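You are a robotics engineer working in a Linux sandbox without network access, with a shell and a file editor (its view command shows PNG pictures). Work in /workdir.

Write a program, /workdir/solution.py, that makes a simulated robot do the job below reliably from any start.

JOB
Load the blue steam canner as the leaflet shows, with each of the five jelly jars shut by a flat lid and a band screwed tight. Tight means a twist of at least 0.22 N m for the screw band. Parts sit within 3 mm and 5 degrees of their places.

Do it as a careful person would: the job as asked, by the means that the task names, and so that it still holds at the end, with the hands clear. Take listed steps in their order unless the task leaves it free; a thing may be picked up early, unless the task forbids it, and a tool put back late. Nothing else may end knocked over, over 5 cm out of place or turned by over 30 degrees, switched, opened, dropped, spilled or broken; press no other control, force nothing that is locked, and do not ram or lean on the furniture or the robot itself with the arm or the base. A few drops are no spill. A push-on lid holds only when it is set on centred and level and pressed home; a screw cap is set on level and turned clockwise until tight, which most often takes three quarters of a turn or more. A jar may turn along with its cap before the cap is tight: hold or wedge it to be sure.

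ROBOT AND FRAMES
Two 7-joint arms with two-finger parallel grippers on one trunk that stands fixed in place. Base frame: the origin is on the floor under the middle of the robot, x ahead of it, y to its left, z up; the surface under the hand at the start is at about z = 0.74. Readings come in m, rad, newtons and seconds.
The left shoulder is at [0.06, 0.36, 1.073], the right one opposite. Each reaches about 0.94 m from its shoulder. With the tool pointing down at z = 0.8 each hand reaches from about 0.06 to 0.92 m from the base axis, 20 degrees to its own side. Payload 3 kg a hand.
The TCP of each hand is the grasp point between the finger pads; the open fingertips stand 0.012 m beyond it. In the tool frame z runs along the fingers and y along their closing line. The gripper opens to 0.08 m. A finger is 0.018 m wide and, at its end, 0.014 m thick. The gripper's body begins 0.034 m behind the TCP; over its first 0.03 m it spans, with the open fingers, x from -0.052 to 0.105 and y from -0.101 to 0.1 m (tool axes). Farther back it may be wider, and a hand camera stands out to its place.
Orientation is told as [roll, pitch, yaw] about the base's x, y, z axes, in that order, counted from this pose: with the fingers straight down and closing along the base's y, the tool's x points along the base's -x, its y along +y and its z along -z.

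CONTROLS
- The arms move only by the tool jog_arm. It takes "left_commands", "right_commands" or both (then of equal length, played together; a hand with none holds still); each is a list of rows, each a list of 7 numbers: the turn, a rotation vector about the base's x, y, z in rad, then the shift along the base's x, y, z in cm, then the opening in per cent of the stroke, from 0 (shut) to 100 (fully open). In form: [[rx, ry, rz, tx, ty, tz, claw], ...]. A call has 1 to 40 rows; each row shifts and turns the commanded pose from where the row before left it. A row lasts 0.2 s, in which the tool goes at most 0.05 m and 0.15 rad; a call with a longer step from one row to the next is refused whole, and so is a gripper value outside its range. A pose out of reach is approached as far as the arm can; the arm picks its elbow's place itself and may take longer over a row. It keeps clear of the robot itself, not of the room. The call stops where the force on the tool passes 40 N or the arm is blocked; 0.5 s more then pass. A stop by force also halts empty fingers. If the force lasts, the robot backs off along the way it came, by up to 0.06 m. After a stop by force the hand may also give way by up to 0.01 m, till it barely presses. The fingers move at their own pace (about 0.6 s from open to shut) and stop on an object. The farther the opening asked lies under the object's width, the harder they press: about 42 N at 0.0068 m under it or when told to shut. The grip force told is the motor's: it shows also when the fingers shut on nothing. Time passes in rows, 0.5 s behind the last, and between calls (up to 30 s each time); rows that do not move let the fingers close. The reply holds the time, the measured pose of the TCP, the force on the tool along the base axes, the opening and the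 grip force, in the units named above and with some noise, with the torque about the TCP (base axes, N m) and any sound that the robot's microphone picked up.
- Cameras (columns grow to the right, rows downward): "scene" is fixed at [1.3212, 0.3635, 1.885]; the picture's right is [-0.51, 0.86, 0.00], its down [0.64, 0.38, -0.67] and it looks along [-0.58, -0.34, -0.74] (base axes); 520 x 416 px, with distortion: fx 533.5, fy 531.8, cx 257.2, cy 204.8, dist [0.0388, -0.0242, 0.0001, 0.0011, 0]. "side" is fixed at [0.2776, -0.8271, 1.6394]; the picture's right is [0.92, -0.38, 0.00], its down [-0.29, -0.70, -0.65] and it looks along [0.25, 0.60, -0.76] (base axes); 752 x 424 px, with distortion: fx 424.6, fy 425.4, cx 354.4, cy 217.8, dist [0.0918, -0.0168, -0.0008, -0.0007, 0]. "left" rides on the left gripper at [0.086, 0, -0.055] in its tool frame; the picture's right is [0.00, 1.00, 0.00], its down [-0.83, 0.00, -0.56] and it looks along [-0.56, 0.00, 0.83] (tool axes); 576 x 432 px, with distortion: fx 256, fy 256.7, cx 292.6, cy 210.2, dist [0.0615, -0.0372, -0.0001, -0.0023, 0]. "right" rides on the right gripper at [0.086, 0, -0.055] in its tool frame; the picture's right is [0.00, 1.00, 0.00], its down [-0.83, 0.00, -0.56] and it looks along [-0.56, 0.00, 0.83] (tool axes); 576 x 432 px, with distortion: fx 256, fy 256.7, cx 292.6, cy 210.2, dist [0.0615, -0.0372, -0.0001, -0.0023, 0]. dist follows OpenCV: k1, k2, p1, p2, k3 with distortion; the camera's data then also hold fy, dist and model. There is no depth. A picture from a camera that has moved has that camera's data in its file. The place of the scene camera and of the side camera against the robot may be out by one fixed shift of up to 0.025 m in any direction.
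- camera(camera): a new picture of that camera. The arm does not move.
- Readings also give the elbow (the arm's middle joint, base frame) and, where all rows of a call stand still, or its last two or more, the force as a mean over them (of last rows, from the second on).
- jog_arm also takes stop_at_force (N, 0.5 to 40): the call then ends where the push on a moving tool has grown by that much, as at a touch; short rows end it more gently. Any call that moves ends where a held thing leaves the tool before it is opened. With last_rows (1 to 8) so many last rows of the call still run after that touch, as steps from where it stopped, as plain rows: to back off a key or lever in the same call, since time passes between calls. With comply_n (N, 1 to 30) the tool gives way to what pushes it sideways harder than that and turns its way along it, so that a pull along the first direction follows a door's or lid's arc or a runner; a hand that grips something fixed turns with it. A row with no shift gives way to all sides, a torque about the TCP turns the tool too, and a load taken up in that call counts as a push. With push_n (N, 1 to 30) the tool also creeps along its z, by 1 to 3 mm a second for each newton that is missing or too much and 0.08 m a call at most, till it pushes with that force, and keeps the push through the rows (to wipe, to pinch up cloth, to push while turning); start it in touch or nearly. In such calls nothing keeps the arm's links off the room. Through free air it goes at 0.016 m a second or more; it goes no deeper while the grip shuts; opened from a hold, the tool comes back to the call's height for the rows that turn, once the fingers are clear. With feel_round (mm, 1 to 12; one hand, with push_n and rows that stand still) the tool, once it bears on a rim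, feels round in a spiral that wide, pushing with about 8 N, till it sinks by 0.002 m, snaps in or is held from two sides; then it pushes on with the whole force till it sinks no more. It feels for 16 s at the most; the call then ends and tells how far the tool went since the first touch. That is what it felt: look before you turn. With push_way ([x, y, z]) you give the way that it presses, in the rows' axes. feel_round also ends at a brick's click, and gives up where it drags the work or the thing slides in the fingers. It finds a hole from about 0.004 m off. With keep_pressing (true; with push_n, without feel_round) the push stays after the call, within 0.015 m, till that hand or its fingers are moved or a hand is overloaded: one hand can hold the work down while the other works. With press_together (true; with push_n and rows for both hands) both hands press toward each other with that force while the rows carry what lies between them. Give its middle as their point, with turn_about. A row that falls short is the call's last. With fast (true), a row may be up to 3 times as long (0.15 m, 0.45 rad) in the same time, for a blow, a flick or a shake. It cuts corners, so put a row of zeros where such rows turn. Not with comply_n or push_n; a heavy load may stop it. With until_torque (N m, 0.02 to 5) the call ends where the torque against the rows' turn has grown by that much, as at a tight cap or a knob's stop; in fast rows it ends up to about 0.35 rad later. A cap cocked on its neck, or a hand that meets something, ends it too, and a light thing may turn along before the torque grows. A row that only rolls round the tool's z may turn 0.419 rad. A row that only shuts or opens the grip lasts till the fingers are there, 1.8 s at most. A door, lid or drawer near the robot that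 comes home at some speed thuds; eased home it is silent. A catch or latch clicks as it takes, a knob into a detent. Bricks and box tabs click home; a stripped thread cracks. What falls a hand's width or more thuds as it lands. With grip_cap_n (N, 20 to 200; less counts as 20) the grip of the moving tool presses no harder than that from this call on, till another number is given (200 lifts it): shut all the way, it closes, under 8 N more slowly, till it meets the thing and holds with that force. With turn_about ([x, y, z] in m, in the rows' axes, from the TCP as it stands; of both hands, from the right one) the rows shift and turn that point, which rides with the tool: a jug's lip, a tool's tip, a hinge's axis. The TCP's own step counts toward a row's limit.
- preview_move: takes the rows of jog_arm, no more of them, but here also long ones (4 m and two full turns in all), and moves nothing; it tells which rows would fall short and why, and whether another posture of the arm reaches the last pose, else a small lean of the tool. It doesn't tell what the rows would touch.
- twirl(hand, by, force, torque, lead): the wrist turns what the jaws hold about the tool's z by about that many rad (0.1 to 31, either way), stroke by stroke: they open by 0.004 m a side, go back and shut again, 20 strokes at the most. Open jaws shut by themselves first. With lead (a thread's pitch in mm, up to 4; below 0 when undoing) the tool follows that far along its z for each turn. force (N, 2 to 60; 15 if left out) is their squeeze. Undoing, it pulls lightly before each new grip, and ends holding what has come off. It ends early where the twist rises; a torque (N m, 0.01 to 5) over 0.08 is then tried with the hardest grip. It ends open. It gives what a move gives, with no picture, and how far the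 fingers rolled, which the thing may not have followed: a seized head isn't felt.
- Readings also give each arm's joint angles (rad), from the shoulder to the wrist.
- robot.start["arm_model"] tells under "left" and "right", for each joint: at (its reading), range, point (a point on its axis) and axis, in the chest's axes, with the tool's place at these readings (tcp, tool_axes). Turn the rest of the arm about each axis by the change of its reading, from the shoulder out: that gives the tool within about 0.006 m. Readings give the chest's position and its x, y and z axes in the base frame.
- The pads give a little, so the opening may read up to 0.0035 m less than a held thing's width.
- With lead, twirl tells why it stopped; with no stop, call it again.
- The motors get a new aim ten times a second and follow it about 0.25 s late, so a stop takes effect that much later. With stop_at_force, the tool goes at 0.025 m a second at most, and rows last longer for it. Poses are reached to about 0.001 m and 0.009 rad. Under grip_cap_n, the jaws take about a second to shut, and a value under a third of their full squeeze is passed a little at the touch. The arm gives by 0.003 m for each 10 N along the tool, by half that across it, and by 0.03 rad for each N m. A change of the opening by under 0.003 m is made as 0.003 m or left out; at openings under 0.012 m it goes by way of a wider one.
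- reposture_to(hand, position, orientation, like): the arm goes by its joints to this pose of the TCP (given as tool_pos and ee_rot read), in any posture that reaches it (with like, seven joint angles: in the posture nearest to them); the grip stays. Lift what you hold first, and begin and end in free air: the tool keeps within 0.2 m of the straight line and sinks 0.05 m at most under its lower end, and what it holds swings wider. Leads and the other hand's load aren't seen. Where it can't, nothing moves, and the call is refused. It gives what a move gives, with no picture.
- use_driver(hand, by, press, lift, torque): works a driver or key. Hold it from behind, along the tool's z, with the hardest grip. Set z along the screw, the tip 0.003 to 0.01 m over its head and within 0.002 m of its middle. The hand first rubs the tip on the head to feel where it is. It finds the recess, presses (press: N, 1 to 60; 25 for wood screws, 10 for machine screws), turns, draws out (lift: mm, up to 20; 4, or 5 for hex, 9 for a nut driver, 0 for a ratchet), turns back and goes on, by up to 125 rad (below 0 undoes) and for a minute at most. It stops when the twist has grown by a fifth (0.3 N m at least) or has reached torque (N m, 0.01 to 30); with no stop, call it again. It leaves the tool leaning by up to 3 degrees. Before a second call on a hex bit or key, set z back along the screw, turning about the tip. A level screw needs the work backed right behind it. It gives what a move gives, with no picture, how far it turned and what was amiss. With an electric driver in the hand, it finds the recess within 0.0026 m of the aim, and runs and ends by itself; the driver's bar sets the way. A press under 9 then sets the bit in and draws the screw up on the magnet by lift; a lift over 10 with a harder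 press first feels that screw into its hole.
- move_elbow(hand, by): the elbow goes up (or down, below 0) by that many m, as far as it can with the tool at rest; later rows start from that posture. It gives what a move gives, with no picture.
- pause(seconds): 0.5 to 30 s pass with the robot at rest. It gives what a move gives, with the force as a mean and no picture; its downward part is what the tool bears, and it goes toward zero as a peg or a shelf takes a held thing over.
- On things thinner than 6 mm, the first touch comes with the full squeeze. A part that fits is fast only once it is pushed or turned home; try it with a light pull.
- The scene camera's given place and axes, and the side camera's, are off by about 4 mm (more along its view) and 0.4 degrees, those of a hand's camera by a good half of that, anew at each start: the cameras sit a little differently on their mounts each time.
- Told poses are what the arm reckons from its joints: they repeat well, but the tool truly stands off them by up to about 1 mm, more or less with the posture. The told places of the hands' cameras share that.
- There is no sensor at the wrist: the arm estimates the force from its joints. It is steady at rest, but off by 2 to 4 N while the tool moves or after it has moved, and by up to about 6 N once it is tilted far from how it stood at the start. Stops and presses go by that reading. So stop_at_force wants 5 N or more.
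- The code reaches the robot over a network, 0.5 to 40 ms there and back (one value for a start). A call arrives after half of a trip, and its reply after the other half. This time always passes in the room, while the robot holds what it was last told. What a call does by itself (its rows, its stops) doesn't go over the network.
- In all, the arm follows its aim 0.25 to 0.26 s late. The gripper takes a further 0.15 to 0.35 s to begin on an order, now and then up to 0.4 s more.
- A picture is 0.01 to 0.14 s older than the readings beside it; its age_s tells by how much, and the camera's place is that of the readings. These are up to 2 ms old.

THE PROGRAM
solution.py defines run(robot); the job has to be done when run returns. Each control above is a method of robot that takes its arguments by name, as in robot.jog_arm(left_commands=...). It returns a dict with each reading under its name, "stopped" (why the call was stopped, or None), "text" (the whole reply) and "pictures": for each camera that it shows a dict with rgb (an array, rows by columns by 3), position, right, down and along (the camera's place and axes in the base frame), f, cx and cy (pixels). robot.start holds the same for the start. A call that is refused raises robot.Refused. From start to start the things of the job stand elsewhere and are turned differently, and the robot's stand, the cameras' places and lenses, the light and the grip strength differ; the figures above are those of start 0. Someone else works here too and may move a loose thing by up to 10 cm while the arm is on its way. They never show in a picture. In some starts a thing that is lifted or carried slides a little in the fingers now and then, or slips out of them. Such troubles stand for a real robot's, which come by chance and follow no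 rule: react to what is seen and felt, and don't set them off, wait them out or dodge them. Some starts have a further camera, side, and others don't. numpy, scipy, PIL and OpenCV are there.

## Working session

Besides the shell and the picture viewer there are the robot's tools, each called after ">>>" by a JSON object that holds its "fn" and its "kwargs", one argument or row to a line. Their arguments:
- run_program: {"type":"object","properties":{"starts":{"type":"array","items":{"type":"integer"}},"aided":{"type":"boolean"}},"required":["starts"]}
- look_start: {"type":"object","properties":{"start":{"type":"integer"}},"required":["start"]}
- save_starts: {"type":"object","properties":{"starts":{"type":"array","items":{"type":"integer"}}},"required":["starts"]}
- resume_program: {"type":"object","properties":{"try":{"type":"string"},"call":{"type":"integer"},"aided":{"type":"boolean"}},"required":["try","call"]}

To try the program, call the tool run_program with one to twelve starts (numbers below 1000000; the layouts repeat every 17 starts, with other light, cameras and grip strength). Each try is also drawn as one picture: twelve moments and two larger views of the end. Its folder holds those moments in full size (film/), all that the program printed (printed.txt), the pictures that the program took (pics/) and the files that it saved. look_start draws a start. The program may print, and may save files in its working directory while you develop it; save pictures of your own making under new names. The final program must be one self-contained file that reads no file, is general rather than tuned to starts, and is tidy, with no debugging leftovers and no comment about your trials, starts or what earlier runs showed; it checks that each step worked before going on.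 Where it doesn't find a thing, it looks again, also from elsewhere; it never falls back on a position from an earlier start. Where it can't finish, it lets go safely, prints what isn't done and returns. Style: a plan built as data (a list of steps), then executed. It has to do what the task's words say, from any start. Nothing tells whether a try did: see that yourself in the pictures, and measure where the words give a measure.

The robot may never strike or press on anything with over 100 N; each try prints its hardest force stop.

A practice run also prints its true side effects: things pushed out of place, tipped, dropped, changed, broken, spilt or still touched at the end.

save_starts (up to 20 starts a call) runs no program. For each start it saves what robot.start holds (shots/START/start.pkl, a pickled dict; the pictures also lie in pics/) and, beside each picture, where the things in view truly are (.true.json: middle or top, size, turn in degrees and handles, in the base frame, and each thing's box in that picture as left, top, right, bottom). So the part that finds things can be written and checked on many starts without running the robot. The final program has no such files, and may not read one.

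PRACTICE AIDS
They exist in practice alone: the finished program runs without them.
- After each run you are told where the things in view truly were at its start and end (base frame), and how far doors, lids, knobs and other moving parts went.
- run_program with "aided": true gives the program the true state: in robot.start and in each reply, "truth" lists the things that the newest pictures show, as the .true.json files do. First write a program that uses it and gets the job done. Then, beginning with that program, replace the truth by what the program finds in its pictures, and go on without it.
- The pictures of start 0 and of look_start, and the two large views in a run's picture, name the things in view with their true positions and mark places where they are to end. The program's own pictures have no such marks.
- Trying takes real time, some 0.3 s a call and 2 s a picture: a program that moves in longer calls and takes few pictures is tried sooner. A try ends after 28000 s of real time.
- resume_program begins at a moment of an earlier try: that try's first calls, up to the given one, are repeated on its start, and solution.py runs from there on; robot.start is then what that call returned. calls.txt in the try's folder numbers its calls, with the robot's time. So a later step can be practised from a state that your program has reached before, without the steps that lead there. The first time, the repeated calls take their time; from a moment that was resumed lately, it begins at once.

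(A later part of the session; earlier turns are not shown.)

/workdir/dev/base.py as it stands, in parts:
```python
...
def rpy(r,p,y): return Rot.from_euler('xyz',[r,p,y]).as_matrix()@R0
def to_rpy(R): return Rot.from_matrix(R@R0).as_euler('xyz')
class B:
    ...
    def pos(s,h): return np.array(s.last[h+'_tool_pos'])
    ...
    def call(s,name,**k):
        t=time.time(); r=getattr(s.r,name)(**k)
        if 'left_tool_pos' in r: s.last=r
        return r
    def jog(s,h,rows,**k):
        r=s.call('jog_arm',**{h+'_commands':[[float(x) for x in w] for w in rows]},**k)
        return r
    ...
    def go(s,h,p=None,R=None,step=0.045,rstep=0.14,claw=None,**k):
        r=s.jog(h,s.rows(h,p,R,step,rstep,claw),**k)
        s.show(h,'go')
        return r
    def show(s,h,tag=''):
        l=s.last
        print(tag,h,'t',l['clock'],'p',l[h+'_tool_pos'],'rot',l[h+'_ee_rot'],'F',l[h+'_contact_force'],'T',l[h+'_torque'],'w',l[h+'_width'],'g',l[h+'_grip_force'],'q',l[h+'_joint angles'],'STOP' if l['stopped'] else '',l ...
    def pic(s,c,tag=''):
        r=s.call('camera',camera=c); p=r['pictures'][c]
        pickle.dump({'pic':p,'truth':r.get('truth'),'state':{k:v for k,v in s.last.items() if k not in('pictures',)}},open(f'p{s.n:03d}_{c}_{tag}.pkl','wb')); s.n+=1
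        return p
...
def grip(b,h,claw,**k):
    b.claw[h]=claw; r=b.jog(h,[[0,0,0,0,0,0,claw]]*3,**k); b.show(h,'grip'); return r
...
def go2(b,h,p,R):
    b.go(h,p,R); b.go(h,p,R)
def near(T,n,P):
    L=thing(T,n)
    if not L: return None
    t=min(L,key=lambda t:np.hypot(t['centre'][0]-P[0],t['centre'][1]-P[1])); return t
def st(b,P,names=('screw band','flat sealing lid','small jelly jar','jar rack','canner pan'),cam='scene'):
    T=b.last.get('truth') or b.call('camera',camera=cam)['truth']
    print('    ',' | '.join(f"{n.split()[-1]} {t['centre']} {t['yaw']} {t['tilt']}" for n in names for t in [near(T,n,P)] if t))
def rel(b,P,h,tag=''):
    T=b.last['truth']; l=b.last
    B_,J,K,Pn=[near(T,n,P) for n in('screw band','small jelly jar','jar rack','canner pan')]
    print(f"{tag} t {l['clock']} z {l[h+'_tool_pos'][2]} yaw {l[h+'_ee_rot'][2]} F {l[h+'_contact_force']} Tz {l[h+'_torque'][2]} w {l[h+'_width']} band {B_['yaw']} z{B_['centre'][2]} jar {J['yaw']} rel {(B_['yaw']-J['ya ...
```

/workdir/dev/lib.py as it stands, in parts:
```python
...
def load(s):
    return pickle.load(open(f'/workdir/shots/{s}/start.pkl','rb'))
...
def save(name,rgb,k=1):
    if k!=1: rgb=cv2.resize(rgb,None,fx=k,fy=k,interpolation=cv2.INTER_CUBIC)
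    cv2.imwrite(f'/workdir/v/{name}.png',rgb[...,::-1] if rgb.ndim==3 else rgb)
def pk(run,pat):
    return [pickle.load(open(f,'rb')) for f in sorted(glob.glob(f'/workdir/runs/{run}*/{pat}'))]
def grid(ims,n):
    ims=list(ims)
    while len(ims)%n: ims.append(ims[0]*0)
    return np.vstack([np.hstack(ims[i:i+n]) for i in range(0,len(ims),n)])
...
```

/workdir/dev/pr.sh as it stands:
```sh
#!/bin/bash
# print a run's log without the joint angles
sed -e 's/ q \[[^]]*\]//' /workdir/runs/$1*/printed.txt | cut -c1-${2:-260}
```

```bash
cd /workdir; dev/pr.sh 005 230 | grep -v '^go'
```

```text
grip right t 112.4 p [0.5476, -0.1317, 0.8186] rot [0.0, -0.003, -2.407] F [0.9, 0.3, 0.6] T [-0.12, 0.27, 0.07] w 0.0601 g 0.0  
grip right t 121.7 p [0.5469, -0.1315, 0.8185] rot [-0.001, 0.003, 1.6] F [0.9, -1.3, 0.2] T [0.1, 0.26, 0.06] w 0.0505 g 41.6  
pause t 122.7 z 0.8185 yaw 1.6 F [0.8, -1.3, 0.3] Tz 0.05 w 0.0505 band -151.0 z0.811 jar -65.0 rel 274.0 rack -168.0 pan -89.0 
push t 124.1 z 0.8184 yaw 1.6 F [-0.5, -1.9, 5.3] Tz 0.06 w 0.0505 band -151.0 z0.811 jar -65.0 rel 274.0 rack -168.0 pan -89.0 
6 t 125.8 z 0.8183 yaw 1.152 F [2.4, 0.2, 5.2] Tz 0.01 w 0.0505 band -176.0 z0.811 jar -79.0 rel 263.0 rack -168.0 pan -89.0 
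6 t 127.6 z 0.8182 yaw 0.702 F [-1.9, -1.7, 6.6] Tz 0.04 w 0.0505 band 158.0 z0.811 jar -93.0 rel 251.0 rack -168.0 pan -89.0 
6 t 129.3 z 0.8181 yaw 0.248 F [0.8, -0.6, 4.9] Tz 0.07 w 0.0505 band 132.0 z0.811 jar -101.0 rel 233.0 rack -168.0 pan -89.0 
6 t 131.1 z 0.8179 yaw -0.199 F [2.1, -0.8, 6.9] Tz 0.0 w 0.0505 band 106.0 z0.81 jar -109.0 rel 215.0 rack -168.0 pan -89.0 
6 t 132.8 z 0.8178 yaw -0.647 F [-0.5, -0.5, 6.5] Tz 0.05 w 0.0505 band 81.0 z0.81 jar -121.0 rel 202.0 rack -168.0 pan -89.0 
6 t 134.5 z 0.8175 yaw -1.099 F [-1.7, -2.4, 6.8] Tz -0.05 w 0.0505 band 55.0 z0.81 jar -125.0 rel 180.0 rack -168.0 pan -89.0 
6 t 136.3 z 0.8173 yaw -1.546 F [-2.0, -2.6, 5.9] Tz 0.18 w 0.0505 band 29.0 z0.81 jar -125.0 rel 154.0 rack -168.0 pan -89.0 
pause t 137.3 z 0.8173 yaw -1.546 F [-1.9, -2.7, 5.9] Tz 0.17 w 0.0505 band 29.0 z0.81 jar -125.0 rel 154.0 rack -168.0 pan -89.0 
grip right t 139.1 p [0.5473, -0.1312, 0.8173] rot [0.0, -0.003, -1.546] F [0.0, -1.6, 1.0] T [0.2, 0.09, 0.17] w 0.0607 g 0.0  
grip right t 146.9 p [0.5474, -0.1315, 0.8185] rot [0.0, 0.002, 1.602] F [0.8, -1.2, 0.0] T [0.1, 0.12, 0.16] w 0.0505 g 42.3  
pause t 147.9 z 0.8185 yaw 1.602 F [0.8, -1.1, 0.0] Tz 0.15 w 0.0505 band 29.0 z0.81 jar -125.0 rel 154.0 rack -168.0 pan -89.0 
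push t 149.3 z 0.8184 yaw 1.602 F [-0.8, -1.7, 11.8] Tz 0.18 w 0.0505 band 29.0 z0.81 jar -125.0 rel 154.0 rack -168.0 pan -89.0 
12 t 151.0 z 0.8182 yaw 1.154 F [-2.2, -1.9, 11.4] Tz 0.09 w 0.0505 band 3.0 z0.81 jar -129.0 rel 132.0 rack -168.0 pan -89.0 
12 t 152.8 z 0.8182 yaw 0.702 F [-3.2, -1.6, 11.3] Tz 0.07 w 0.0505 band -23.0 z0.81 jar -155.0 rel 132.0 rack -169.0 pan -89.0 
12 t 154.5 z 0.8182 yaw 0.25 F [-1.3, -0.6, 12.6] Tz 0.17 w 0.0505 band -48.0 z0.81 jar 180.0 rel 132.0 rack -169.0 pan -89.0 
12 t 156.2 z 0.8182 yaw -0.199 F [-2.4, 0.9, 12.1] Tz 0.09 w 0.0505 band -74.0 z0.81 jar 154.0 rel 132.0 rack -169.0 pan -89.0 
12 t 158.0 z 0.8182 yaw -0.651 F [0.3, -1.6, 11.1] Tz 0.03 w 0.0505 band -100.0 z0.81 jar 128.0 rel 132.0 rack -169.0 pan -89.0 
12 t 159.7 z 0.8182 yaw -1.096 F [-0.8, 0.6, 12.0] Tz 0.06 w 0.0505 band -125.0 z0.81 jar 103.0 rel 132.0 rack -169.0 pan -89.0 
12 t 161.4 z 0.8181 yaw -1.55 F [-1.1, -0.5, 12.3] Tz 0.09 w 0.0505 band -151.0 z0.81 jar 77.0 rel 132.0 rack -169.0 pan -89.0 
pause t 162.5 z 0.8181 yaw -1.55 F [-1.0, -0.5, 12.1] Tz 0.09 w 0.0505 band -151.0 z0.81 jar 77.0 rel 132.0 rack -169.0 pan -89.0 
grip right t 164.4 p [0.5481, -0.1308, 0.8181] rot [0.001, -0.003, -1.552] F [-0.2, -0.5, 0.3] T [0.08, 0.05, 0.06] w 0.0607 g 0.0  
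grip right t 171.7 p [0.5481, -0.1307, 0.819] rot [-0.005, -0.003, 1.602] F [1.1, -1.0, -0.6] T [-0.02, 0.18, 0.11] w 0.0505 g 41.9  
pause t 172.7 z 0.819 yaw 1.602 F [1.2, -1.0, -0.6] Tz 0.12 w 0.0505 band -151.0 z0.81 jar 77.0 rel 132.0 rack -169.0 pan -89.0 
push t 174.0 z 0.819 yaw 1.602 F [-6.1, -3.6, 20.8] Tz 0.08 w 0.0505 band -151.0 z0.81 jar 77.0 rel 132.0 rack -169.0 pan -89.0 
20 t 175.8 z 0.818 yaw 1.152 F [-2.4, -1.4, 20.2] Tz 0.13 w 0.0505 band -176.0 z0.81 jar 52.0 rel 132.0 rack -169.0 pan -89.0 
20 t 177.5 z 0.816 yaw 0.705 F [-1.9, -2.1, 21.3] Tz 0.1 w 0.0502 band 164.0 z0.81 jar 32.0 rel 132.0 rack -169.0 pan -89.0 
20 t 179.3 z 0.816 yaw 0.253 F [-0.8, -1.9, 21.1] Tz 0.12 w 0.0502 band 138.0 z0.81 jar 6.0 rel 132.0 rack -169.0 pan -89.0 
20 t 181.0 z 0.816 yaw -0.197 F [-2.2, -2.9, 20.5] Tz 0.12 w 0.0502 band 112.0 z0.81 jar -20.0 rel 132.0 rack -169.0 pan -89.0 
20 t 182.7 z 0.8161 yaw -0.65 F [-0.5, -2.4, 18.5] Tz 0.17 w 0.0502 band 86.0 z0.81 jar -46.0 rel 132.0 rack -169.0 pan -89.0 
20 t 184.5 z 0.8161 yaw -1.095 F [-1.6, -4.2, 19.8] Tz 0.16 w 0.0502 band 61.0 z0.81 jar -71.0 rel 132.0 rack -169.0 pan -89.0 
20 t 186.2 z 0.816 yaw -1.543 F [-3.1, -2.4, 21.9] Tz 0.08 w 0.0502 band 35.0 z0.81 jar -97.0 rel 132.0 rack -169.0 pan -89.0 
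pause t 187.3 z 0.816 yaw -1.545 F [-2.9, -2.4, 21.8] Tz 0.07 w 0.0502 band 35.0 z0.81 jar -97.0 rel 132.0 rack -169.0 pan -89.0 
grip right t 189.2 p [0.5499, -0.1314, 0.816] rot [0.002, -0.005, -1.545] F [0.4, -0.8, 0.2] T [0.06, 0.12, 0.05] w 0.0601 g 0.1  
grip right t 196.4 p [0.5475, -0.1308, 0.8193] rot [-0.005, 0.0, 1.604] F [-0.1, -0.6, 1.0] T [0.07, 0.05, 0.07] w 0.0502 g 42.3  
pause t 197.5 z 0.8193 yaw 1.604 F [-0.2, -0.5, 1.0] Tz 0.06 w 0.0502 band 35.0 z0.81 jar -97.0 rel 132.0 rack -169.0 pan -89.0 
push t 198.8 z 0.8172 yaw 1.602 F [-6.4, -5.5, 28.2] Tz 0.11 w 0.0502 band 35.0 z0.81 jar -96.0 rel 131.0 rack -169.0 pan -89.0 
30 t 200.6 z 0.8163 yaw 1.149 F [-5.6, -5.3, 30.8] Tz 0.21 w 0.0502 band 10.0 z0.81 jar -122.0 rel 132.0 rack -169.0 pan -89.0 
30 t 202.3 z 0.8161 yaw 0.705 F [-4.8, -5.5, 29.5] Tz 0.21 w 0.0502 band -16.0 z0.81 jar -147.0 rel 131.0 rack -169.0 pan -89.0 
30 t 204.0 z 0.816 yaw 0.251 F [-4.6, -4.8, 30.1] Tz 0.26 w 0.0502 band -41.0 z0.81 jar -173.0 rel 132.0 rack -169.0 pan -89.0 
30 t 205.8 z 0.8161 yaw -0.197 F [-5.2, -3.6, 29.3] Tz 0.1 w 0.0502 band -67.0 z0.81 jar 162.0 rel 131.0 rack -169.0 pan -89.0 
30 t 207.5 z 0.8158 yaw -0.646 F [-2.5, -3.8, 28.2] Tz 0.13 w 0.0502 band -93.0 z0.81 jar 136.0 rel 131.0 rack -169.0 pan -89.0 
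30 t 209.3 z 0.8158 yaw -1.093 F [-6.1, -5.7, 31.7] Tz 0.2 w 0.0502 band -118.0 z0.81 jar 111.0 rel 131.0 rack -169.0 pan -90.0 
30 t 211.0 z 0.8158 yaw -1.543 F [-4.6, -5.5, 29.3] Tz 0.24 w 0.0502 band -144.0 z0.81 jar 85.0 rel 131.0 rack -169.0 pan -90.0 
pause t 212.0 z 0.8158 yaw -1.546 F [-4.6, -5.4, 29.4] Tz 0.17 w 0.0502 band -144.0 z0.81 jar 85.0 rel 131.0 rack -169.0 pan -90.0 
```

```bash
cd /workdir; tail -1 runs/005_start0/calls.txt; cat dev/base.py > solution.py; cat >> solution.py <<'E'
def run(robot):
    b=B(robot); V=rpy(0,0,0); h='right'; b.claw[h]=0; P=(.547,-.131)
    for lat in (0,0.3,0.6,0.9):
        grip(b,h,75); b.go(h,None,rpy(0,0,0)); T=b.last['truth']; c=near(T,'screw band',P)['centre']; b.go(h,[c[0],c[1],0.8165],rpy(0,0,1.2)); grip(b,h,0)
        b.jog(h,[[0,0,0,0,0,0,0]]*3,push_n=30,keep_pressing=True); rel(b,P,h,'push')
        b.jog(h,[[0,0,-0.03,0,lat/4,0,0]]*4,push_n=30,keep_pressing=True)
        L=[]
        for i in range(16):
            r=b.jog(h,[[0,0,-0.07,0,0,0,0]]*2,push_n=30,keep_pressing=True); T=r['truth']
            L.append([*r[h+'_contact_force'],r[h+'_torque'][2],(near(T,'screw band',P)['yaw']-near(T,'small jelly jar',P)['yaw'])%360])
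        L=np.array(L); print('lat',lat,L.mean(0).round(3),L.std(0).round(3),L[:,3]); st(b,P); b.show(h)
E
```

```text
166 212.0 s pause
```

>>> {"fn": "resume_program", "kwargs": {
  "try": "005_start0",
  "call": 166,
  "aided": true
}}

```text
start 0: the program ran to its end; ended at 316 s after 88 calls; force stops 2, the hardest at 40 N; side effects: jc band is still touched; picture: runs/006_start0/film.png
truly, at the start (base frame, m): canner pan middle [0.609, -0.138, 0.759], turned -89.0 degrees; jar rack middle [0.646, -0.52, 0.771], turned -168.0 degrees; small jelly jar middle [0.412, 0.363, 0.769], turned -88.0 degrees; flat sealing lid middle [0.407, -0.259, 0.76], turned -92.0 degrees; small jelly jar middle [0.399, 0.278, 0.769], turned -5.0 degrees; flat sealing lid middle [0.404, -0.322, 0.76], turned -92.0 degrees; small jelly jar middle [0.462, 0.051, 0.769], turned -67.0 degrees; flat sealing lid middle [0.401, -0.385, 0.76], turned -92.0 degrees; small jelly jar middle [0.422, -0.073, 0.769], turned -3.0 degrees; flat sealing lid middle [0.399, -0.448, 0.76], turned -92.0 degrees; small jelly jar middle [0.538, 0.025, 0.769], turned -93.0 degrees; flat sealing lid middle [0.396, -0.511, 0.76], turned -92.0 degrees; glass canner dome middle [0.65, 0.179, 0.787], turned 5.0 degrees; dial thermometer middle [0.662, -0.328, 0.763], turned 0.0 degrees; screw band middle [0.496, -0.287, 0.746], turned -86.0 degrees; screw band middle [0.502, -0.366, 0.746], turned -88.0 degrees
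truly, at the end (base frame, m): canner pan middle [0.614, -0.132, 0.759], turned -92.0 degrees; jar rack middle [0.615, -0.129, 0.775], turned -176.0 degrees; small jelly jar middle [0.412, 0.363, 0.769], turned -88.0 degrees; flat sealing lid middle [0.557, -0.113, 0.813], turned 99.0 degrees; small jelly jar middle [0.399, 0.278, 0.769], turned -5.0 degrees; flat sealing lid middle [0.404, -0.322, 0.76], turned -92.0 degrees; small jelly jar middle [0.462, 0.051, 0.769], turned -67.0 degrees; flat sealing lid middle [0.401, -0.385, 0.76], turned -92.0 degrees; small jelly jar middle [0.556, -0.114, 0.784], turned -86.0 degrees; flat sealing lid middle [0.399, -0.448, 0.76], turned -92.0 degrees; small jelly jar middle [0.538, 0.025, 0.769], turned -93.0 degrees; flat sealing lid middle [0.396, -0.511, 0.76], turned -92.0 degrees; glass canner dome middle [0.65, 0.179, 0.787], turned 5.0 degrees; dial thermometer middle [0.662, -0.328, 0.763], turned 0.0 degrees; screw band middle [0.556, -0.113, 0.81], turned 42.0 degrees; screw band middle [0.502, -0.366, 0.746], turned -88.0 degrees
02, 0.18, 0.12] w 0.0601 g 0.0 q [0.654, 0.436, -0.195, 2.229, 0.18, 0.494, -0.881]  
grip right t 272.2 p [0.5511, -0.1255, 0.8167] rot [0.005, 0.002, 1.199] F [1.0, -0.2, 0.3] T [-0.03, 0.17, 0.15] w 0.0502 g 42.6 q [0.654, 0.436, -0.195, 2.229, 0.18, 0.494, -0.88]  
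push t 273.3 z 0.8164 yaw 1.199 F [-6.7, -4.2, 28.8] Tz 0.16 w 0.0502 band -55.0 z0.81 jar 176.0 rel 129.0 rack -171.0 pan -90.0 
lat 0.6 [ -7.069  -8.256  27.75    0.256 128.625] [2.722 3.25  6.978 0.105 0.484] [0.39 0.3  0.23 0.33 0.35 0.18 0.28 0.01 0.19 0.15 0.4  0.19 0.16 0.34
 0.38 0.22]
     band [0.554, -0.121, 0.81] 171.0 0 | lid [0.554, -0.121, 0.813] -132.0 0 | jar [0.554, -0.122, 0.784] 43.0 0 | rack [0.612, -0.134, 0.775] -173.0 0 | pan [0.611, -0.136, 0.759] -91.0 0
 right t 290.6 p [0.5546, -0.1229, 0.8157] rot [-0.002, -0.005, -1.142] F [-8.8, -6.1, 28.7] T [-0.11, 0.33, 0.22] w 0.0502 g 41.9 q [1.08, 0.541, -0.599, 2.187, 0.56, 0.571, 1.204]  
grip right t 291.7 p [0.556, -0.1227, 0.8154] rot [-0.007, -0.003, -1.145] F [2.1, -0.6, -0.9] T [0.09, 0.36, 0.06] w 0.0601 g 0.0 q [1.079, 0.543, -0.599, 2.183, 0.56, 0.576, 1.21] STOP stopped in row 1 (right hand): the force on the tool passed its limit at 40 N (the readings are from after the stop); the commanded pose is now the measured one
go right t 294.1 p [0.5555, -0.1234, 0.8156] rot [0.003, 0.004, 0.005] F [1.4, 0.2, 1.2] T [-0.01, 0.34, 0.11] w 0.0597 g 0.1 q [0.831, 0.473, -0.361, 2.206, 0.346, 0.517, 0.199]  
go right t 296.4 p [0.5542, -0.1211, 0.8165] rot [-0.004, 0.003, 1.196] F [1.0, -1.7, 0.1] T [0.08, 0.21, 0.14] w 0.0597 g 0.1 q [0.613, 0.443, -0.152, 2.217, 0.127, 0.49, -0.833]  
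grip right t 298.5 p [0.5541, -0.121, 0.8166] rot [-0.002, 0.003, 1.194] F [0.8, -1.7, 0.1] T [0.1, 0.2, 0.16] w 0.0508 g 42.1 q [0.613, 0.443, -0.152, 2.217, 0.129, 0.49, -0.833]  
push t 299.6 z 0.816 yaw 1.196 F [-7.1, -6.0, 28.4] Tz 0.19 w 0.0505 band 177.0 z0.81 jar 48.0 rel 129.0 rack -173.0 pan -91.0 
lat 0.9 [ -4.425 -12.394  30.444   0.249 128.   ] [0.932 0.958 0.958 0.076 0.   ] [0.23 0.32 0.21 0.21 0.37 0.39 0.17 0.25 0.18 0.38 0.24 0.16 0.16 0.18
 0.25 0.29]
     band [0.556, -0.113, 0.81] 42.0 0 | lid [0.557, -0.113, 0.813] 99.0 0 | jar [0.556, -0.114, 0.784] -86.0 0 | rack [0.615, -0.129, 0.775] -176.0 0 | pan [0.614, -0.132, 0.759] -92.0 0
 right t 316.2 p [0.5569, -0.1148, 0.8158] rot [-0.002, -0.003, -1.161] F [-4.9, -11.5, 29.3] T [-0.21, 0.55, 0.29] w 0.0505 g 41.9 q [1.051, 0.541, -0.562, 2.171, 0.531, 0.569, 1.257]
```

```bash
cd /workdir; dev/pr.sh 006 230 | grep -v '^g'
```

```text
push t 222.5 z 0.8159 yaw 1.203 F [-8.3, -3.2, 32.4] Tz 0.15 w 0.0502 band -144.0 z0.81 jar 85.0 rel 131.0 rack -170.0 pan -90.0 
lat 0 [ -2.45   -3.287  29.844   0.241 130.375] [1.086 1.016 1.343 0.065 0.484] [0.18 0.18 0.22 0.27 0.28 0.28 0.27 0.27 0.26 0.37 0.16 0.3  0.2  0.15
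 0.14 0.33]
     band [0.551, -0.128, 0.81] 80.0 0 | lid [0.551, -0.128, 0.813] 137.0 0 | jar [0.551, -0.128, 0.784] -50.0 0 | rack [0.61, -0.138, 0.775] -170.0 0 | pan [0.609, -0.138, 0.759] -90.0 0
 right t 239.1 p [0.5511, -0.1292, 0.8157] rot [0.003, -0.005, -1.159] F [-3.1, -3.2, 30.7] T [-0.09, 0.55, 0.33] w 0.0502 g 42.1  
push t 248.0 z 0.816 yaw 1.202 F [-4.9, -6.1, 27.5] Tz 0.16 w 0.0502 band 80.0 z0.81 jar -50.0 rel 130.0 rack -170.0 pan -90.0 
lat 0.3 [ -2.6    -8.     30.312   0.246 129.   ] [0.906 0.796 1.026 0.054 0.   ] [0.13 0.26 0.25 0.3  0.2  0.31 0.2  0.27 0.27 0.27 0.22 0.23 0.37 0.19
 0.22 0.24]
     band [0.551, -0.126, 0.81] -55.0 0 | lid [0.552, -0.126, 0.813] 2.0 0 | jar [0.551, -0.126, 0.784] 176.0 0 | rack [0.61, -0.136, 0.775] -171.0 0 | pan [0.609, -0.138, 0.759] -90.0 0
 right t 264.4 p [0.5516, -0.1267, 0.8158] rot [0.002, -0.005, -1.154] F [-0.4, -8.9, 30.1] T [-0.14, 0.49, 0.24] w 0.0502 g 42.8  
push t 273.3 z 0.8164 yaw 1.199 F [-6.7, -4.2, 28.8] Tz 0.16 w 0.0502 band -55.0 z0.81 jar 176.0 rel 129.0 rack -171.0 pan -90.0 
lat 0.6 [ -7.069  -8.256  27.75    0.256 128.625] [2.722 3.25  6.978 0.105 0.484] [0.39 0.3  0.23 0.33 0.35 0.18 0.28 0.01 0.19 0.15 0.4  0.19 0.16 0.34
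 0.38 0.22]
     band [0.554, -0.121, 0.81] 171.0 0 | lid [0.554, -0.121, 0.813] -132.0 0 | jar [0.554, -0.122, 0.784] 43.0 0 | rack [0.612, -0.134, 0.775] -173.0 0 | pan [0.611, -0.136, 0.759] -91.0 0
 right t 290.6 p [0.5546, -0.1229, 0.8157] rot [-0.002, -0.005, -1.142] F [-8.8, -6.1, 28.7] T [-0.11, 0.33, 0.22] w 0.0502 g 41.9  
push t 299.6 z 0.816 yaw 1.196 F [-7.1, -6.0, 28.4] Tz 0.19 w 0.0505 band 177.0 z0.81 jar 48.0 rel 129.0 rack -173.0 pan -91.0 
lat 0.9 [ -4.425 -12.394  30.444   0.249 128.   ] [0.932 0.958 0.958 0.076 0.   ] [0.23 0.32 0.21 0.21 0.37 0.39 0.17 0.25 0.18 0.38 0.24 0.16 0.16 0.18
 0.25 0.29]
     band [0.556, -0.113, 0.81] 42.0 0 | lid [0.557, -0.113, 0.813] 99.0 0 | jar [0.556, -0.114, 0.784] -86.0 0 | rack [0.615, -0.129, 0.775] -176.0 0 | pan [0.614, -0.132, 0.759] -92.0 0
 right t 316.2 p [0.5569, -0.1148, 0.8158] rot [-0.002, -0.003, -1.161] F [-4.9, -11.5, 29.3] T [-0.21, 0.55, 0.29] w 0.0505 g 41.9  
```

```bash
cd /workdir; cat >> dev/base.py <<'E'
def frame(z,x):
    z=np.array(z,float); z/=np.linalg.norm(z); x=np.array(x,float); x-=z*(x@z); x/=np.linalg.norm(x); return np.c_[x,np.cross(z,x),z]
def rep(b,h,p,R,like=None):
    k={} if like is None else {'like':[float(x) for x in like]}
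    try: b.call('reposture_to',hand=h,position=[float(x) for x in p],orientation=[float(x) for x in to_rpy(R)],**k); b.show(h,'rep')
    except b.r.Refused as e: print('REFUSED',e)
E
cat > dev/kin.py <<'E'
import numpy as np
from scipy.spatial.transform import Rotation as Rot
from scipy.optimize import least_squares
class Arm:
    def __init__(s,st,h):
        m=st['arm_model'][h]; s.at=np.array(m['at']); s.rng=np.array(m['range']); s.pt=np.array(m['point'])+st['chest position']; s.ax=np.array(m['axis']); s.ax/=np.linalg.norm(s.ax,axis=1)[:,None]
        s.tcp=np.array(m['tcp'])+st['chest position']; s.R=np.array(m['tool_axes']).T
    def fk(s,q,pts=False):
        R=np.eye(3); t=np.zeros(3); P=[]; A=[]
        for i in range(7):
            P.append(R@s.pt[i]+t); A.append(R@s.ax[i])
            Q=Rot.from_rotvec(s.ax[i]*(q[i]-s.at[i])).as_matrix(); t=t+R@(s.pt[i]-Q@s.pt[i]); R=R@Q
        return (R@s.tcp+t,R@s.R,np.array(P),np.array(A)) if pts else (R@s.tcp+t,R@s.R)
    def ik(s,p,R,q0,margin=0.1,w=0.002):
        def f(q):
            a,b=s.fk(q); return np.r_[a-p,0.3*Rot.from_matrix(b@R.T).as_rotvec(),w*(q-q0)]
        lo,hi=s.rng[:,0]+margin,s.rng[:,1]-margin
        r=least_squares(f,np.clip(q0,lo+1e-3,hi-1e-3),bounds=(lo,hi)); return r.x,np.linalg.norm(r.fun[:6])
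E
cd dev; python3 - <<'E'
from lib import *; from kin import *; from base import *
np.set_printoptions(precision=3,suppress=True,linewidth=200)
st=load(0); L=Arm(st,'left')
rng=np.random.default_rng(0)
for name,p,R in [('below',[.5,0,.95],frame([.5,-.87,-.2],[0,0,-1])),('above',[.56,-.09,.79],frame([.7,-.7,-.25],[0,0,1]))]:
  print(name,to_rpy(R))
  for i in range(10):
    q,e=L.ik(np.array(p),R,np.r_[.2,.3,0,2,rng.uniform(-2.5,2.5),rng.uniform(-.3,2),rng.uniform(-3,2)])
    P=L.fk(q,True)[2]
    if e<.001: print(q,'elbow',P[3],'wrist',P[5],P[6])
E
```

```text
below [-0.    -1.374 -1.049]
[ 0.334  0.169  0.235  2.476  2.546  0.922 -2.897] elbow [0.178 0.299 1.371] wrist [0.389 0.151 1.074] [0.451 0.085 0.97 ]
[ 0.537  0.163  0.035  2.48   2.55   0.939 -2.871] elbow [0.172 0.29  1.371] wrist [0.387 0.15  1.074] [0.451 0.085 0.97 ]
[ 0.395  0.166  0.175  2.477  2.547  0.927 -2.889] elbow [0.176 0.296 1.371] wrist [0.388 0.151 1.074] [0.451 0.085 0.97 ]
[ 0.587  0.163 -0.015  2.481  2.552  0.944 -2.865] elbow [0.171 0.288 1.372] wrist [0.386 0.15  1.074] [0.451 0.085 0.97 ]
above [0.    1.323 2.356]
```

```bash
cd /workdir/dev; python3 - <<'E'
from lib import *; from kin import *; from base import *
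np.set_printoptions(precision=2,suppress=True,linewidth=200)
st=load(0); L=Arm(st,'left'); Rr=Arm(st,'right')
rng=np.random.default_rng(0)
for pan in [(.609,-.138),(.583,-.022),(.68,.057),(.76,-.04),(.81,-.09)]:
 for az in (90,120,150,180):
  d=np.array([np.cos(np.radians(az)),np.sin(np.radians(az)),0]); J=np.r_[pan,.79]+.06*d
  al=np.radians(12); R=frame(-d*np.cos(al)-[0,0,np.sin(al)],[0,0,1]); p=J+.007*d
  S=[]
  for i in range(8):
    q,e=L.ik(p,R,np.r_[rng.uniform(-1,1),.5,rng.uniform(-1,1),2,rng.uniform(-2.5,2.5),rng.uniform(-.3,2),rng.uniform(-3,2)]); q,e=L.ik(p,R,q)
    P=L.fk(q,True)[2]; m=np.minimum(q-L.rng[:,0],L.rng[:,1]-q).min()
    if e<.001: S.append((min(m,.3)+min(P[5][2]-.74,.2)*3,q,P))
  if S:
    _,q,P=max(S,key=lambda s:s[0]); print(pan,az,q,'elbow',P[3],'wrist',P[5],P[6],len(S))
  else: print(pan,az,'none')
E
```

```text
(0.609, -0.138) 90 [0.1  0.97 0.41 1.7  1.63 0.93 0.47] elbow [0.36 0.3  1.19] wrist [0.57 0.12 0.91] [0.61 0.03 0.81] 6
(0.609, -0.138) 120 [ 0.23  0.83  0.38  1.95  2.54  0.88 -0.02] elbow [0.33 0.26 1.23] wrist [0.48 0.08 0.92] [0.53 0.   0.81] 5
(0.609, -0.138) 150 [ 0.97  0.77 -0.14  2.   -2.76  0.97 -0.05] elbow [0.23 0.14 1.24] wrist [ 0.39 -0.01  0.92] [ 0.47 -0.06  0.81] 3
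(0.609, -0.138) 180 [ 0.7   0.91  0.34  1.8  -2.16  1.3  -0.53] elbow [0.27 0.15 1.21] wrist [ 0.36 -0.09  0.91] [ 0.44 -0.14  0.81] 4
(0.583, -0.022) 90 [-0.03  0.83  0.31  1.95  1.58  1.1   0.38] elbow [0.35 0.34 1.23] wrist [0.55 0.23 0.91] [0.58 0.14 0.81] 7
(0.583, -0.022) 120 [-0.07  0.73  0.45  2.23  2.36  0.99 -0.05] elbow [0.33 0.34 1.26] wrist [0.46 0.2  0.92] [0.5  0.12 0.81] 3
(0.583, -0.022) 150 [ 1.62  0.91 -0.77  2.31 -2.76  1.01  0.52] elbow [0.1  0.07 1.22] wrist [0.34 0.07 0.91] [0.44 0.06 0.81] 4
(0.583, -0.022) 180 [ 1.1   0.71 -0.17  2.15 -2.09  1.12 -0.2 ] elbow [0.19 0.13 1.26] wrist [ 0.33 -0.    0.92] [ 0.42 -0.02  0.81] 3
(0.68, 0.057) 90 [-0.05  0.96  0.17  1.65  1.42  1.25  0.57] elbow [0.37 0.36 1.19] wrist [0.63 0.31 0.91] [0.68 0.22 0.81] 6
(0.68, 0.057) 120 [-0.71  1.19  0.97  1.97  1.82  0.47 -0.05] elbow [0.34 0.51 1.15] wrist [0.56 0.28 0.92] [0.6  0.2  0.81] 8
(0.68, 0.057) 150 [-0.75  1.29  1.    2.14  2.76  0.84 -0.9 ] elbow [0.34 0.52 1.12] wrist [0.49 0.25 0.89] [0.54 0.14 0.81] 6
(0.68, 0.057) 180 [ 1.04  0.77 -0.37  2.08 -2.31  0.96 -0.06] elbow [0.23 0.14 1.25] wrist [0.43 0.06 0.92] [0.52 0.06 0.81] 3
(0.76, -0.04) 90 [0.22 1.21 0.   1.16 1.58 1.27 0.8 ] elbow [0.38 0.29 1.11] wrist [0.7  0.22 0.89] [0.76 0.12 0.81] 7
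(0.76, -0.04) 120 [-0.25  1.17  0.77  1.57  1.9   0.53  0.16] elbow [0.38 0.38 1.14] wrist [0.62 0.17 0.92] [0.68 0.1  0.81] 4
(0.76, -0.04) 150 none
(0.76, -0.04) 180 [ 0.78  0.94 -0.12  1.64 -2.23  0.9  -0.38] elbow [0.28 0.15 1.19] wrist [ 0.51 -0.01  0.91] [ 0.6  -0.04  0.81] 5
(0.81, -0.09) 90 none
(0.81, -0.09) 120 [-0.17  1.41  0.95  1.24  1.57  0.33  0.35] elbow [0.39 0.35 1.08] wrist [0.66 0.11 0.91] [0.73 0.05 0.81] 7
(0.81, -0.09) 150 none
(0.81, -0.09) 180 [ 0.84  1.14 -0.23  1.27 -2.04  0.74 -0.53] elbow [0.29 0.13 1.13] wrist [ 0.56 -0.05  0.91] [ 0.65 -0.09  0.81] 4
```

```bash
cd /workdir; python3 - <<'E'
import sys; sys.path.insert(0,'dev')
from lib import *
import pickle
st=load(0); open('dev/armdata.py','w').write('ST='+repr({'arm_model':st['arm_model'],'chest position':st['chest position']})+'\n')
E
cat dev/base.py dev/kin.py dev/armdata.py > solution.py; cat >> solution.py <<'E'
def run(robot):
    b=B(robot); V=rpy(0,0,0); h='right'; b.claw[h]=0; P=(.547,-.131); print('arm_model' in robot.start)
    b.go(h,b.pos(h)+[0,0,.15]); b.go(h,[.55,-.1,1.0],rpy(0,0,0)); b.go(h,[.55,-.1,1.0],rpy(0,0,1.571))
    b.go('left',[.5,.22,1.05],rpy(0,0,-1.571)); b.go('left',[.55,.2,1.05],rpy(-0.9,0,0)@np.eye(3) if 0 else frame([0,-.7,-.7],[0,1,-1])); b.pic('left','shape')
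    b.go(h,[.55,-.1,1.0],rpy(0,0,0)); b.pic('left','shape'); b.go(h,[.55,-.1,1.0],rpy(0,0,1.571))
    T=b.last['truth']; c=np.array(near(T,'small jelly jar',(.55,-.1))['centre']); print(c)
    R=frame([0,-1,-.1],[0,0,-1]); L=Arm(ST,'left'); p=c+[0,.07,-.005]
    q,e=L.ik(p,R,np.r_[0,.5,0,2,1.6,1,-2.5]); print(q,e)
    rep(b,'left',p,R,q); b.pic('right','shape'); go2(b,'left',c+[0,.002,-.005],R); grip(b,'left',0); b.pic('right','hold')
    for i in range(22):
        r=b.jog(h,[[0,0,-0.02,0,0,0,0]]); rel(b,(.55,-.1),h); print('      left Tz',r['left_torque'][2],r['left_ee_rot'],[l for l in r['text'].split('\n') if 'sound' in l or 'crack' in l or 'heard' in l])
    for i in range(3):
        r=b.jog(h,[[0,0,-0.1,0,0,0,0]]*2); rel(b,(.55,-.1),h); print('      left Tz',r['left_torque'][2],r['left_ee_rot'],[l for l in r['text'].split('\n') if 'sound' in l or 'crack' in l or 'heard' in l])
    grip(b,'left',100); b.go('left',p,R); rel(b,(.55,-.1),h)
E
```

```text
(no output)
```

>>> {"fn": "resume_program", "kwargs": {
  "try": "005_start0",
  "call": 166,
  "aided": true
}}

```text
start 0: the program ran to its end; ended at 258 s after 42 calls; force stops 0; side effects: jc band is still touched; picture: runs/007_start0/film.png
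truly, at the start (base frame, m): canner pan middle [0.609, -0.138, 0.759], turned -89.0 degrees; jar rack middle [0.646, -0.52, 0.771], turned -168.0 degrees; small jelly jar middle [0.412, 0.363, 0.769], turned -88.0 degrees; flat sealing lid middle [0.407, -0.259, 0.76], turned -92.0 degrees; small jelly jar middle [0.399, 0.278, 0.769], turned -5.0 degrees; flat sealing lid middle [0.404, -0.322, 0.76], turned -92.0 degrees; small jelly jar middle [0.462, 0.051, 0.769], turned -67.0 degrees; flat sealing lid middle [0.401, -0.385, 0.76], turned -92.0 degrees; small jelly jar middle [0.422, -0.073, 0.769], turned -3.0 degrees; flat sealing lid middle [0.399, -0.448, 0.76], turned -92.0 degrees; small jelly jar middle [0.538, 0.025, 0.769], turned -93.0 degrees; flat sealing lid middle [0.396, -0.511, 0.76], turned -92.0 degrees; glass canner dome middle [0.65, 0.179, 0.787], turned 5.0 degrees; dial thermometer middle [0.662, -0.328, 0.763], turned 0.0 degrees; screw band middle [0.496, -0.287, 0.746], turned -86.0 degrees; screw band middle [0.502, -0.366, 0.746], turned -88.0 degrees
truly, at the end (base frame, m): canner pan middle [0.609, -0.138, 0.759], turned -90.0 degrees; jar rack middle [0.608, -0.138, 0.775], turned -169.0 degrees; small jelly jar middle [0.412, 0.363, 0.769], turned -88.0 degrees; flat sealing lid middle [0.552, -0.1, 0.997], turned 84.0 degrees; small jelly jar middle [0.399, 0.278, 0.769], turned -5.0 degrees; flat sealing lid middle [0.404, -0.322, 0.76], turned -92.0 degrees; small jelly jar middle [0.462, 0.051, 0.769], turned -67.0 degrees; flat sealing lid middle [0.401, -0.385, 0.76], turned -92.0 degrees; small jelly jar middle [0.551, -0.1, 0.968], turned -102.0 degrees; flat sealing lid middle [0.399, -0.448, 0.76], turned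 -92.0 degrees; small jelly jar middle [0.538, 0.025, 0.769], turned -93.0 degrees; flat sealing lid middle [0.396, -0.511, 0.76], turned -92.0 degrees; glass canner dome middle [0.65, 0.179, 0.787], turned 5.0 degrees; dial thermometer middle [0.662, -0.328, 0.763], turned 0.0 degrees; screw band middle [0.551, -0.1, 0.993], turned 20.0 degrees; screw band middle [0.502, -0.366, 0.746], turned -88.0 degrees
 21.0 z0.994 jar -102.0 rel 123.0 rack -169.0 pan -90.0 
      left Tz -0.73 [-0.007, -1.468, -1.59] []
 t 246.6 z 1.0003 yaw 1.267 F [-1.0, -1.4, -0.2] Tz 1.1 w 0.0505 band 21.0 z0.994 jar -102.0 rel 123.0 rack -169.0 pan -90.0 
      left Tz -0.66 [-0.017, -1.468, -1.582] []
 t 247.4 z 1.0004 yaw 1.243 F [0.0, -1.1, -0.1] Tz 0.97 w 0.0505 band 21.0 z0.994 jar -101.0 rel 122.0 rack -169.0 pan -90.0 
      left Tz -0.51 [-0.007, -1.468, -1.586] []
 t 248.1 z 1.0004 yaw 1.22 F [0.5, -1.0, -0.6] Tz 0.84 w 0.0508 band 21.0 z0.994 jar -101.0 rel 122.0 rack -169.0 pan -90.0 
      left Tz -0.47 [-0.002, -1.468, -1.59] []
 t 248.8 z 1.0004 yaw 1.194 F [0.7, -1.0, -0.1] Tz 0.68 w 0.0508 band 21.0 z0.994 jar -101.0 rel 122.0 rack -169.0 pan -90.0 
      left Tz -0.4 [0.001, -1.468, -1.592] []
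 t 249.6 z 1.0004 yaw 1.178 F [0.8, -0.9, -0.5] Tz 0.7 w 0.0508 band 21.0 z0.994 jar -101.0 rel 122.0 rack -169.0 pan -90.0 
      left Tz -0.39 [0.001, -1.468, -1.592] []
 t 250.3 z 1.0004 yaw 1.155 F [1.6, -1.1, -0.3] Tz 0.55 w 0.0508 band 22.0 z0.994 jar -101.0 rel 123.0 rack -169.0 pan -90.0 
      left Tz -0.32 [0.003, -1.469, -1.592] []
 t 251.1 z 1.0004 yaw 1.131 F [1.7, -1.5, -0.6] Tz 0.52 w 0.0508 band 22.0 z0.994 jar -101.0 rel 123.0 rack -169.0 pan -90.0 
      left Tz -0.29 [0.003, -1.469, -1.592] []
 t 251.8 z 1.0004 yaw 1.112 F [1.5, -1.5, -0.6] Tz 0.53 w 0.0508 band 22.0 z0.994 jar -101.0 rel 123.0 rack -169.0 pan -90.0 
      left Tz -0.25 [0.006, -1.47, -1.59] []
 t 252.8 z 1.0003 yaw 0.927 F [0.8, 0.6, 0.8] Tz 1.0 w 0.0502 band 21.0 z0.994 jar -102.0 rel 123.0 rack -169.0 pan -90.0 
      left Tz -0.83 [-0.007, -1.469, -1.595] []
 t 253.9 z 1.0005 yaw 0.709 F [-0.1, -0.5, -0.1] Tz 0.55 w 0.0508 band 21.0 z0.994 jar -101.0 rel 122.0 rack -169.0 pan -90.0 
      left Tz -0.21 [0.006, -1.468, -1.59] []
 t 254.8 z 1.0005 yaw 0.527 F [-1.1, -0.5, 0.1] Tz 1.15 w 0.0502 band 20.0 z0.994 jar -102.0 rel 122.0 rack -169.0 pan -90.0 
      left Tz -0.87 [-0.033, -1.475, -1.569] []
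grip left t 256.4 p [0.552, -0.0973, 0.9626] rot [-0.084, -1.475, -1.489] F [4.1, 5.9, -3.8] T [-0.51, 0.05, -0.22] w 0.0795 g 0.0 q [0.246, 0.503, 0.311, 2.018, 1.873, 1.079, -2.581]  
go left t 257.5 p [0.5479, -0.0334, 0.9636] rot [0.054, -1.468, -1.621] F [-2.9, 6.1, -2.0] T [-0.38, -0.21, 0.19] w 0.0795 g 0.0 q [0.166, 0.415, 0.271, 2.145, 1.815, 1.169, -2.604]  
 t 257.5 z 1.0004 yaw 0.522 F [0.3, -1.1, -2.2] Tz 0.05 w 0.0502 band 20.0 z0.994 jar -102.0 rel 122.0 rack -169.0 pan -90.0
```

```bash
cd /workdir; dev/pr.sh 007 200 | grep -v '^go'; cd dev;  python3 -c "
from lib import *
P=[d['pic']['rgb'] for d in pk('007','p*.pkl')]
save('a',grid(P,2),1.2)"
```

```text
True
[ 0.55  -0.101  0.968]
[ 0.16488156  0.42106885  0.26288168  2.13917777  1.80638666  1.17848063
 -2.59581682] 7.4433684307674955e-06
rep left t 232.0 p [0.5497, -0.0315, 0.9626] rot [-0.018, -1.468, -1.552] F [-3.6, 3.7, -2.3] T [-0.47, -0.22, 0.21] w 0.0799 g 0.0  
grip left t 235.5 p [0.55, -0.0991, 0.9631] rot [-0.007, -1.469, -1.564] F [-1.7, 5.3, -2.9] T [-0.44, 0.13, 0.04] w 0.0508 g 42.2  
 t 236.2 z 1.0003 yaw 1.555 F [0.2, -0.6, -2.1] Tz 0.34 w 0.0502 band 33.0 z0.994 jar -97.0 rel 130.0 rack -169.0 pan -90.0 
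      left Tz -0.5 [-0.002, -1.47, -1.576] []
 t 237.0 z 1.0003 yaw 1.534 F [0.0, -1.3, -1.7] Tz 0.41 w 0.0502 band 32.0 z0.994 jar -98.0 rel 130.0 rack -169.0 pan -90.0 
      left Tz -0.52 [-0.004, -1.47, -1.581] []
 t 237.7 z 1.0002 yaw 1.511 F [-0.3, -0.5, -2.1] Tz 0.47 w 0.0502 band 31.0 z0.994 jar -98.0 rel 129.0 rack -169.0 pan -90.0 
      left Tz -0.56 [-0.007, -1.47, -1.579] []
 t 238.5 z 1.0005 yaw 1.49 F [0.3, -0.5, -2.6] Tz 0.71 w 0.0502 band 30.0 z0.994 jar -98.0 rel 128.0 rack -169.0 pan -90.0 
      left Tz -0.77 [-0.001, -1.469, -1.588] []
 t 239.2 z 1.0002 yaw 1.473 F [0.5, -0.7, -2.1] Tz 0.82 w 0.0502 band 29.0 z0.994 jar -98.0 rel 127.0 rack -169.0 pan -90.0 
      left Tz -0.83 [0.0, -1.468, -1.592] []
 t 240.0 z 1.0003 yaw 1.45 F [0.3, -0.4, -2.6] Tz 0.97 w 0.0502 band 27.0 z0.994 jar -98.0 rel 125.0 rack -169.0 pan -90.0 
      left Tz -0.83 [-0.004, -1.469, -1.592] []
 t 240.7 z 1.0003 yaw 1.433 F [1.3, -0.3, -1.8] Tz 1.02 w 0.0502 band 26.0 z0.994 jar -99.0 rel 125.0 rack -169.0 pan -90.0 
      left Tz -0.88 [-0.005, -1.469, -1.594] []
 t 241.4 z 1.0004 yaw 1.409 F [1.6, 0.8, -2.7] Tz 0.91 w 0.0502 band 25.0 z0.994 jar -99.0 rel 124.0 rack -169.0 pan -90.0 
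      left Tz -0.78 [0.0, -1.467, -1.6] []
 t 242.2 z 1.0003 yaw 1.389 F [0.8, 2.3, -2.0] Tz 0.93 w 0.0502 band 24.0 z0.994 jar -100.0 rel 124.0 rack -169.0 pan -90.0 
      left Tz -0.79 [-0.007, -1.468, -1.594] []
 t 242.9 z 1.0007 yaw 1.372 F [1.3, 1.5, -3.8] Tz 1.04 w 0.0502 band 24.0 z0.994 jar -100.0 rel 124.0 rack -169.0 pan -90.0 
      left Tz -0.8 [-0.009, -1.468, -1.592] []
 t 243.7 z 1.0003 yaw 1.347 F [0.6, 0.5, -2.3] Tz 1.02 w 0.0502 band 23.0 z0.994 jar -101.0 rel 124.0 rack -169.0 pan -90.0 
      left Tz -0.82 [-0.002, -1.468, -1.599] []
 t 244.4 z 1.0002 yaw 1.325 F [0.9, 0.7, -1.2] Tz 1.05 w 0.0502 band 22.0 z0.994 jar -102.0 rel 124.0 rack -169.0 pan -90.0 
      left Tz -0.74 [0.0, -1.468, -1.604] []
 t 245.1 z 1.0002 yaw 1.314 F [1.1, 0.2, -0.8] Tz 1.14 w 0.0502 band 21.0 z0.994 jar -102.0 rel 123.0 rack -169.0 pan -90.0 
      left Tz -0.85 [0.002, -1.468, -1.605] []
 t 245.9 z 1.0004 yaw 1.283 F [-1.2, -1.0, 0.2] Tz 1.06 w 0.0505 band 21.0 z0.994 jar -102.0 rel 123.0 rack -169.0 pan -90.0 
      left Tz -0.73 [-0.007, -1.468, -1.59] []
 t 246.6 z 1.0003 yaw 1.267 F [-1.0, -1.4, -0.2] Tz 1.1 w 0.0505 band 21.0 z0.994 jar -102.0 rel 123.0 rack -169.0 pan -90.0 
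      left Tz -0.66 [-0.017, -1.468, -1.582] []
 t 247.4 z 1.0004 yaw 1.243 F [0.0, -1.1, -0.1] Tz 0.97 w 0.0505 band 21.0 z0.994 jar -101.0 rel 122.0 rack -169.0 pan -90.0 
      left Tz -0.51 [-0.007, -1.468, -1.586] []
 t 248.1 z 1.0004 yaw 1.22 F [0.5, -1.0, -0.6] Tz 0.84 w 0.0508 band 21.0 z0.994 jar -101.0 rel 122.0 rack -169.0 pan -90.0 
      left Tz -0.47 [-0.002, -1.468, -1.59] []
 t 248.8 z 1.0004 yaw 1.194 F [0.7, -1.0, -0.1] Tz 0.68 w 0.0508 band 21.0 z0.994 jar -101.0 rel 122.0 rack -169.0 pan -90.0 
      left Tz -0.4 [0.001, -1.468, -1.592] []
 t 249.6 z 1.0004 yaw 1.178 F [0.8, -0.9, -0.5] Tz 0.7 w 0.0508 band 21.0 z0.994 jar -101.0 rel 122.0 rack -169.0 pan -90.0 
      left Tz -0.39 [0.001, -1.468, -1.592] []
 t 250.3 z 1.0004 yaw 1.155 F [1.6, -1.1, -0.3] Tz 0.55 w 0.0508 band 22.0 z0.994 jar -101.0 rel 123.0 rack -169.0 pan -90.0 
      left Tz -0.32 [0.003, -1.469, -1.592] []
 t 251.1 z 1.0004 yaw 1.131 F [1.7, -1.5, -0.6] Tz 0.52 w 0.0508 band 22.0 z0.994 jar -101.0 rel 123.0 rack -169.0 pan -90.0 
      left Tz -0.29 [0.003, -1.469, -1.592] []
 t 251.8 z 1.0004 yaw 1.112 F [1.5, -1.5, -0.6] Tz 0.53 w 0.0508 band 22.0 z0.994 jar -101.0 rel 123.0 rack -169.0 pan -90.0 
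      left Tz -0.25 [0.006, -1.47, -1.59] []
 t 252.8 z 1.0003 yaw 0.927 F [0.8, 0.6, 0.8] Tz 1.0 w 0.0502 band 21.0 z0.994 jar -102.0 rel 123.0 rack -169.0 pan -90.0 
      left Tz -0.83 [-0.007, -1.469, -1.595] []
 t 253.9 z 1.0005 yaw 0.709 F [-0.1, -0.5, -0.1] Tz 0.55 w 0.0508 band 21.0 z0.994 jar -101.0 rel 122.0 rack -169.0 pan -90.0 
      left Tz -0.21 [0.006, -1.468, -1.59] []
 t 254.8 z 1.0005 yaw 0.527 F [-1.1, -0.5, 0.1] Tz 1.15 w 0.0502 band 20.0 z0.994 jar -102.0 rel 122.0 rack -169.0 pan -90.0 
      left Tz -0.87 [-0.033, -1.475, -1.569] []
grip left t 256.4 p [0.552, -0.0973, 0.9626] rot [-0.084, -1.475, -1.489] F [4.1, 5.9, -3.8] T [-0.51, 0.05, -0.22] w 0.0795 g 0.0  
 t 257.5 z 1.0004 yaw 0.522 F [0.3, -1.1, -2.2] Tz 0.05 w 0.0502 band 20.0 z0.994 jar -102.0 rel 122.0 rack -169.0 pan -90.0 
```

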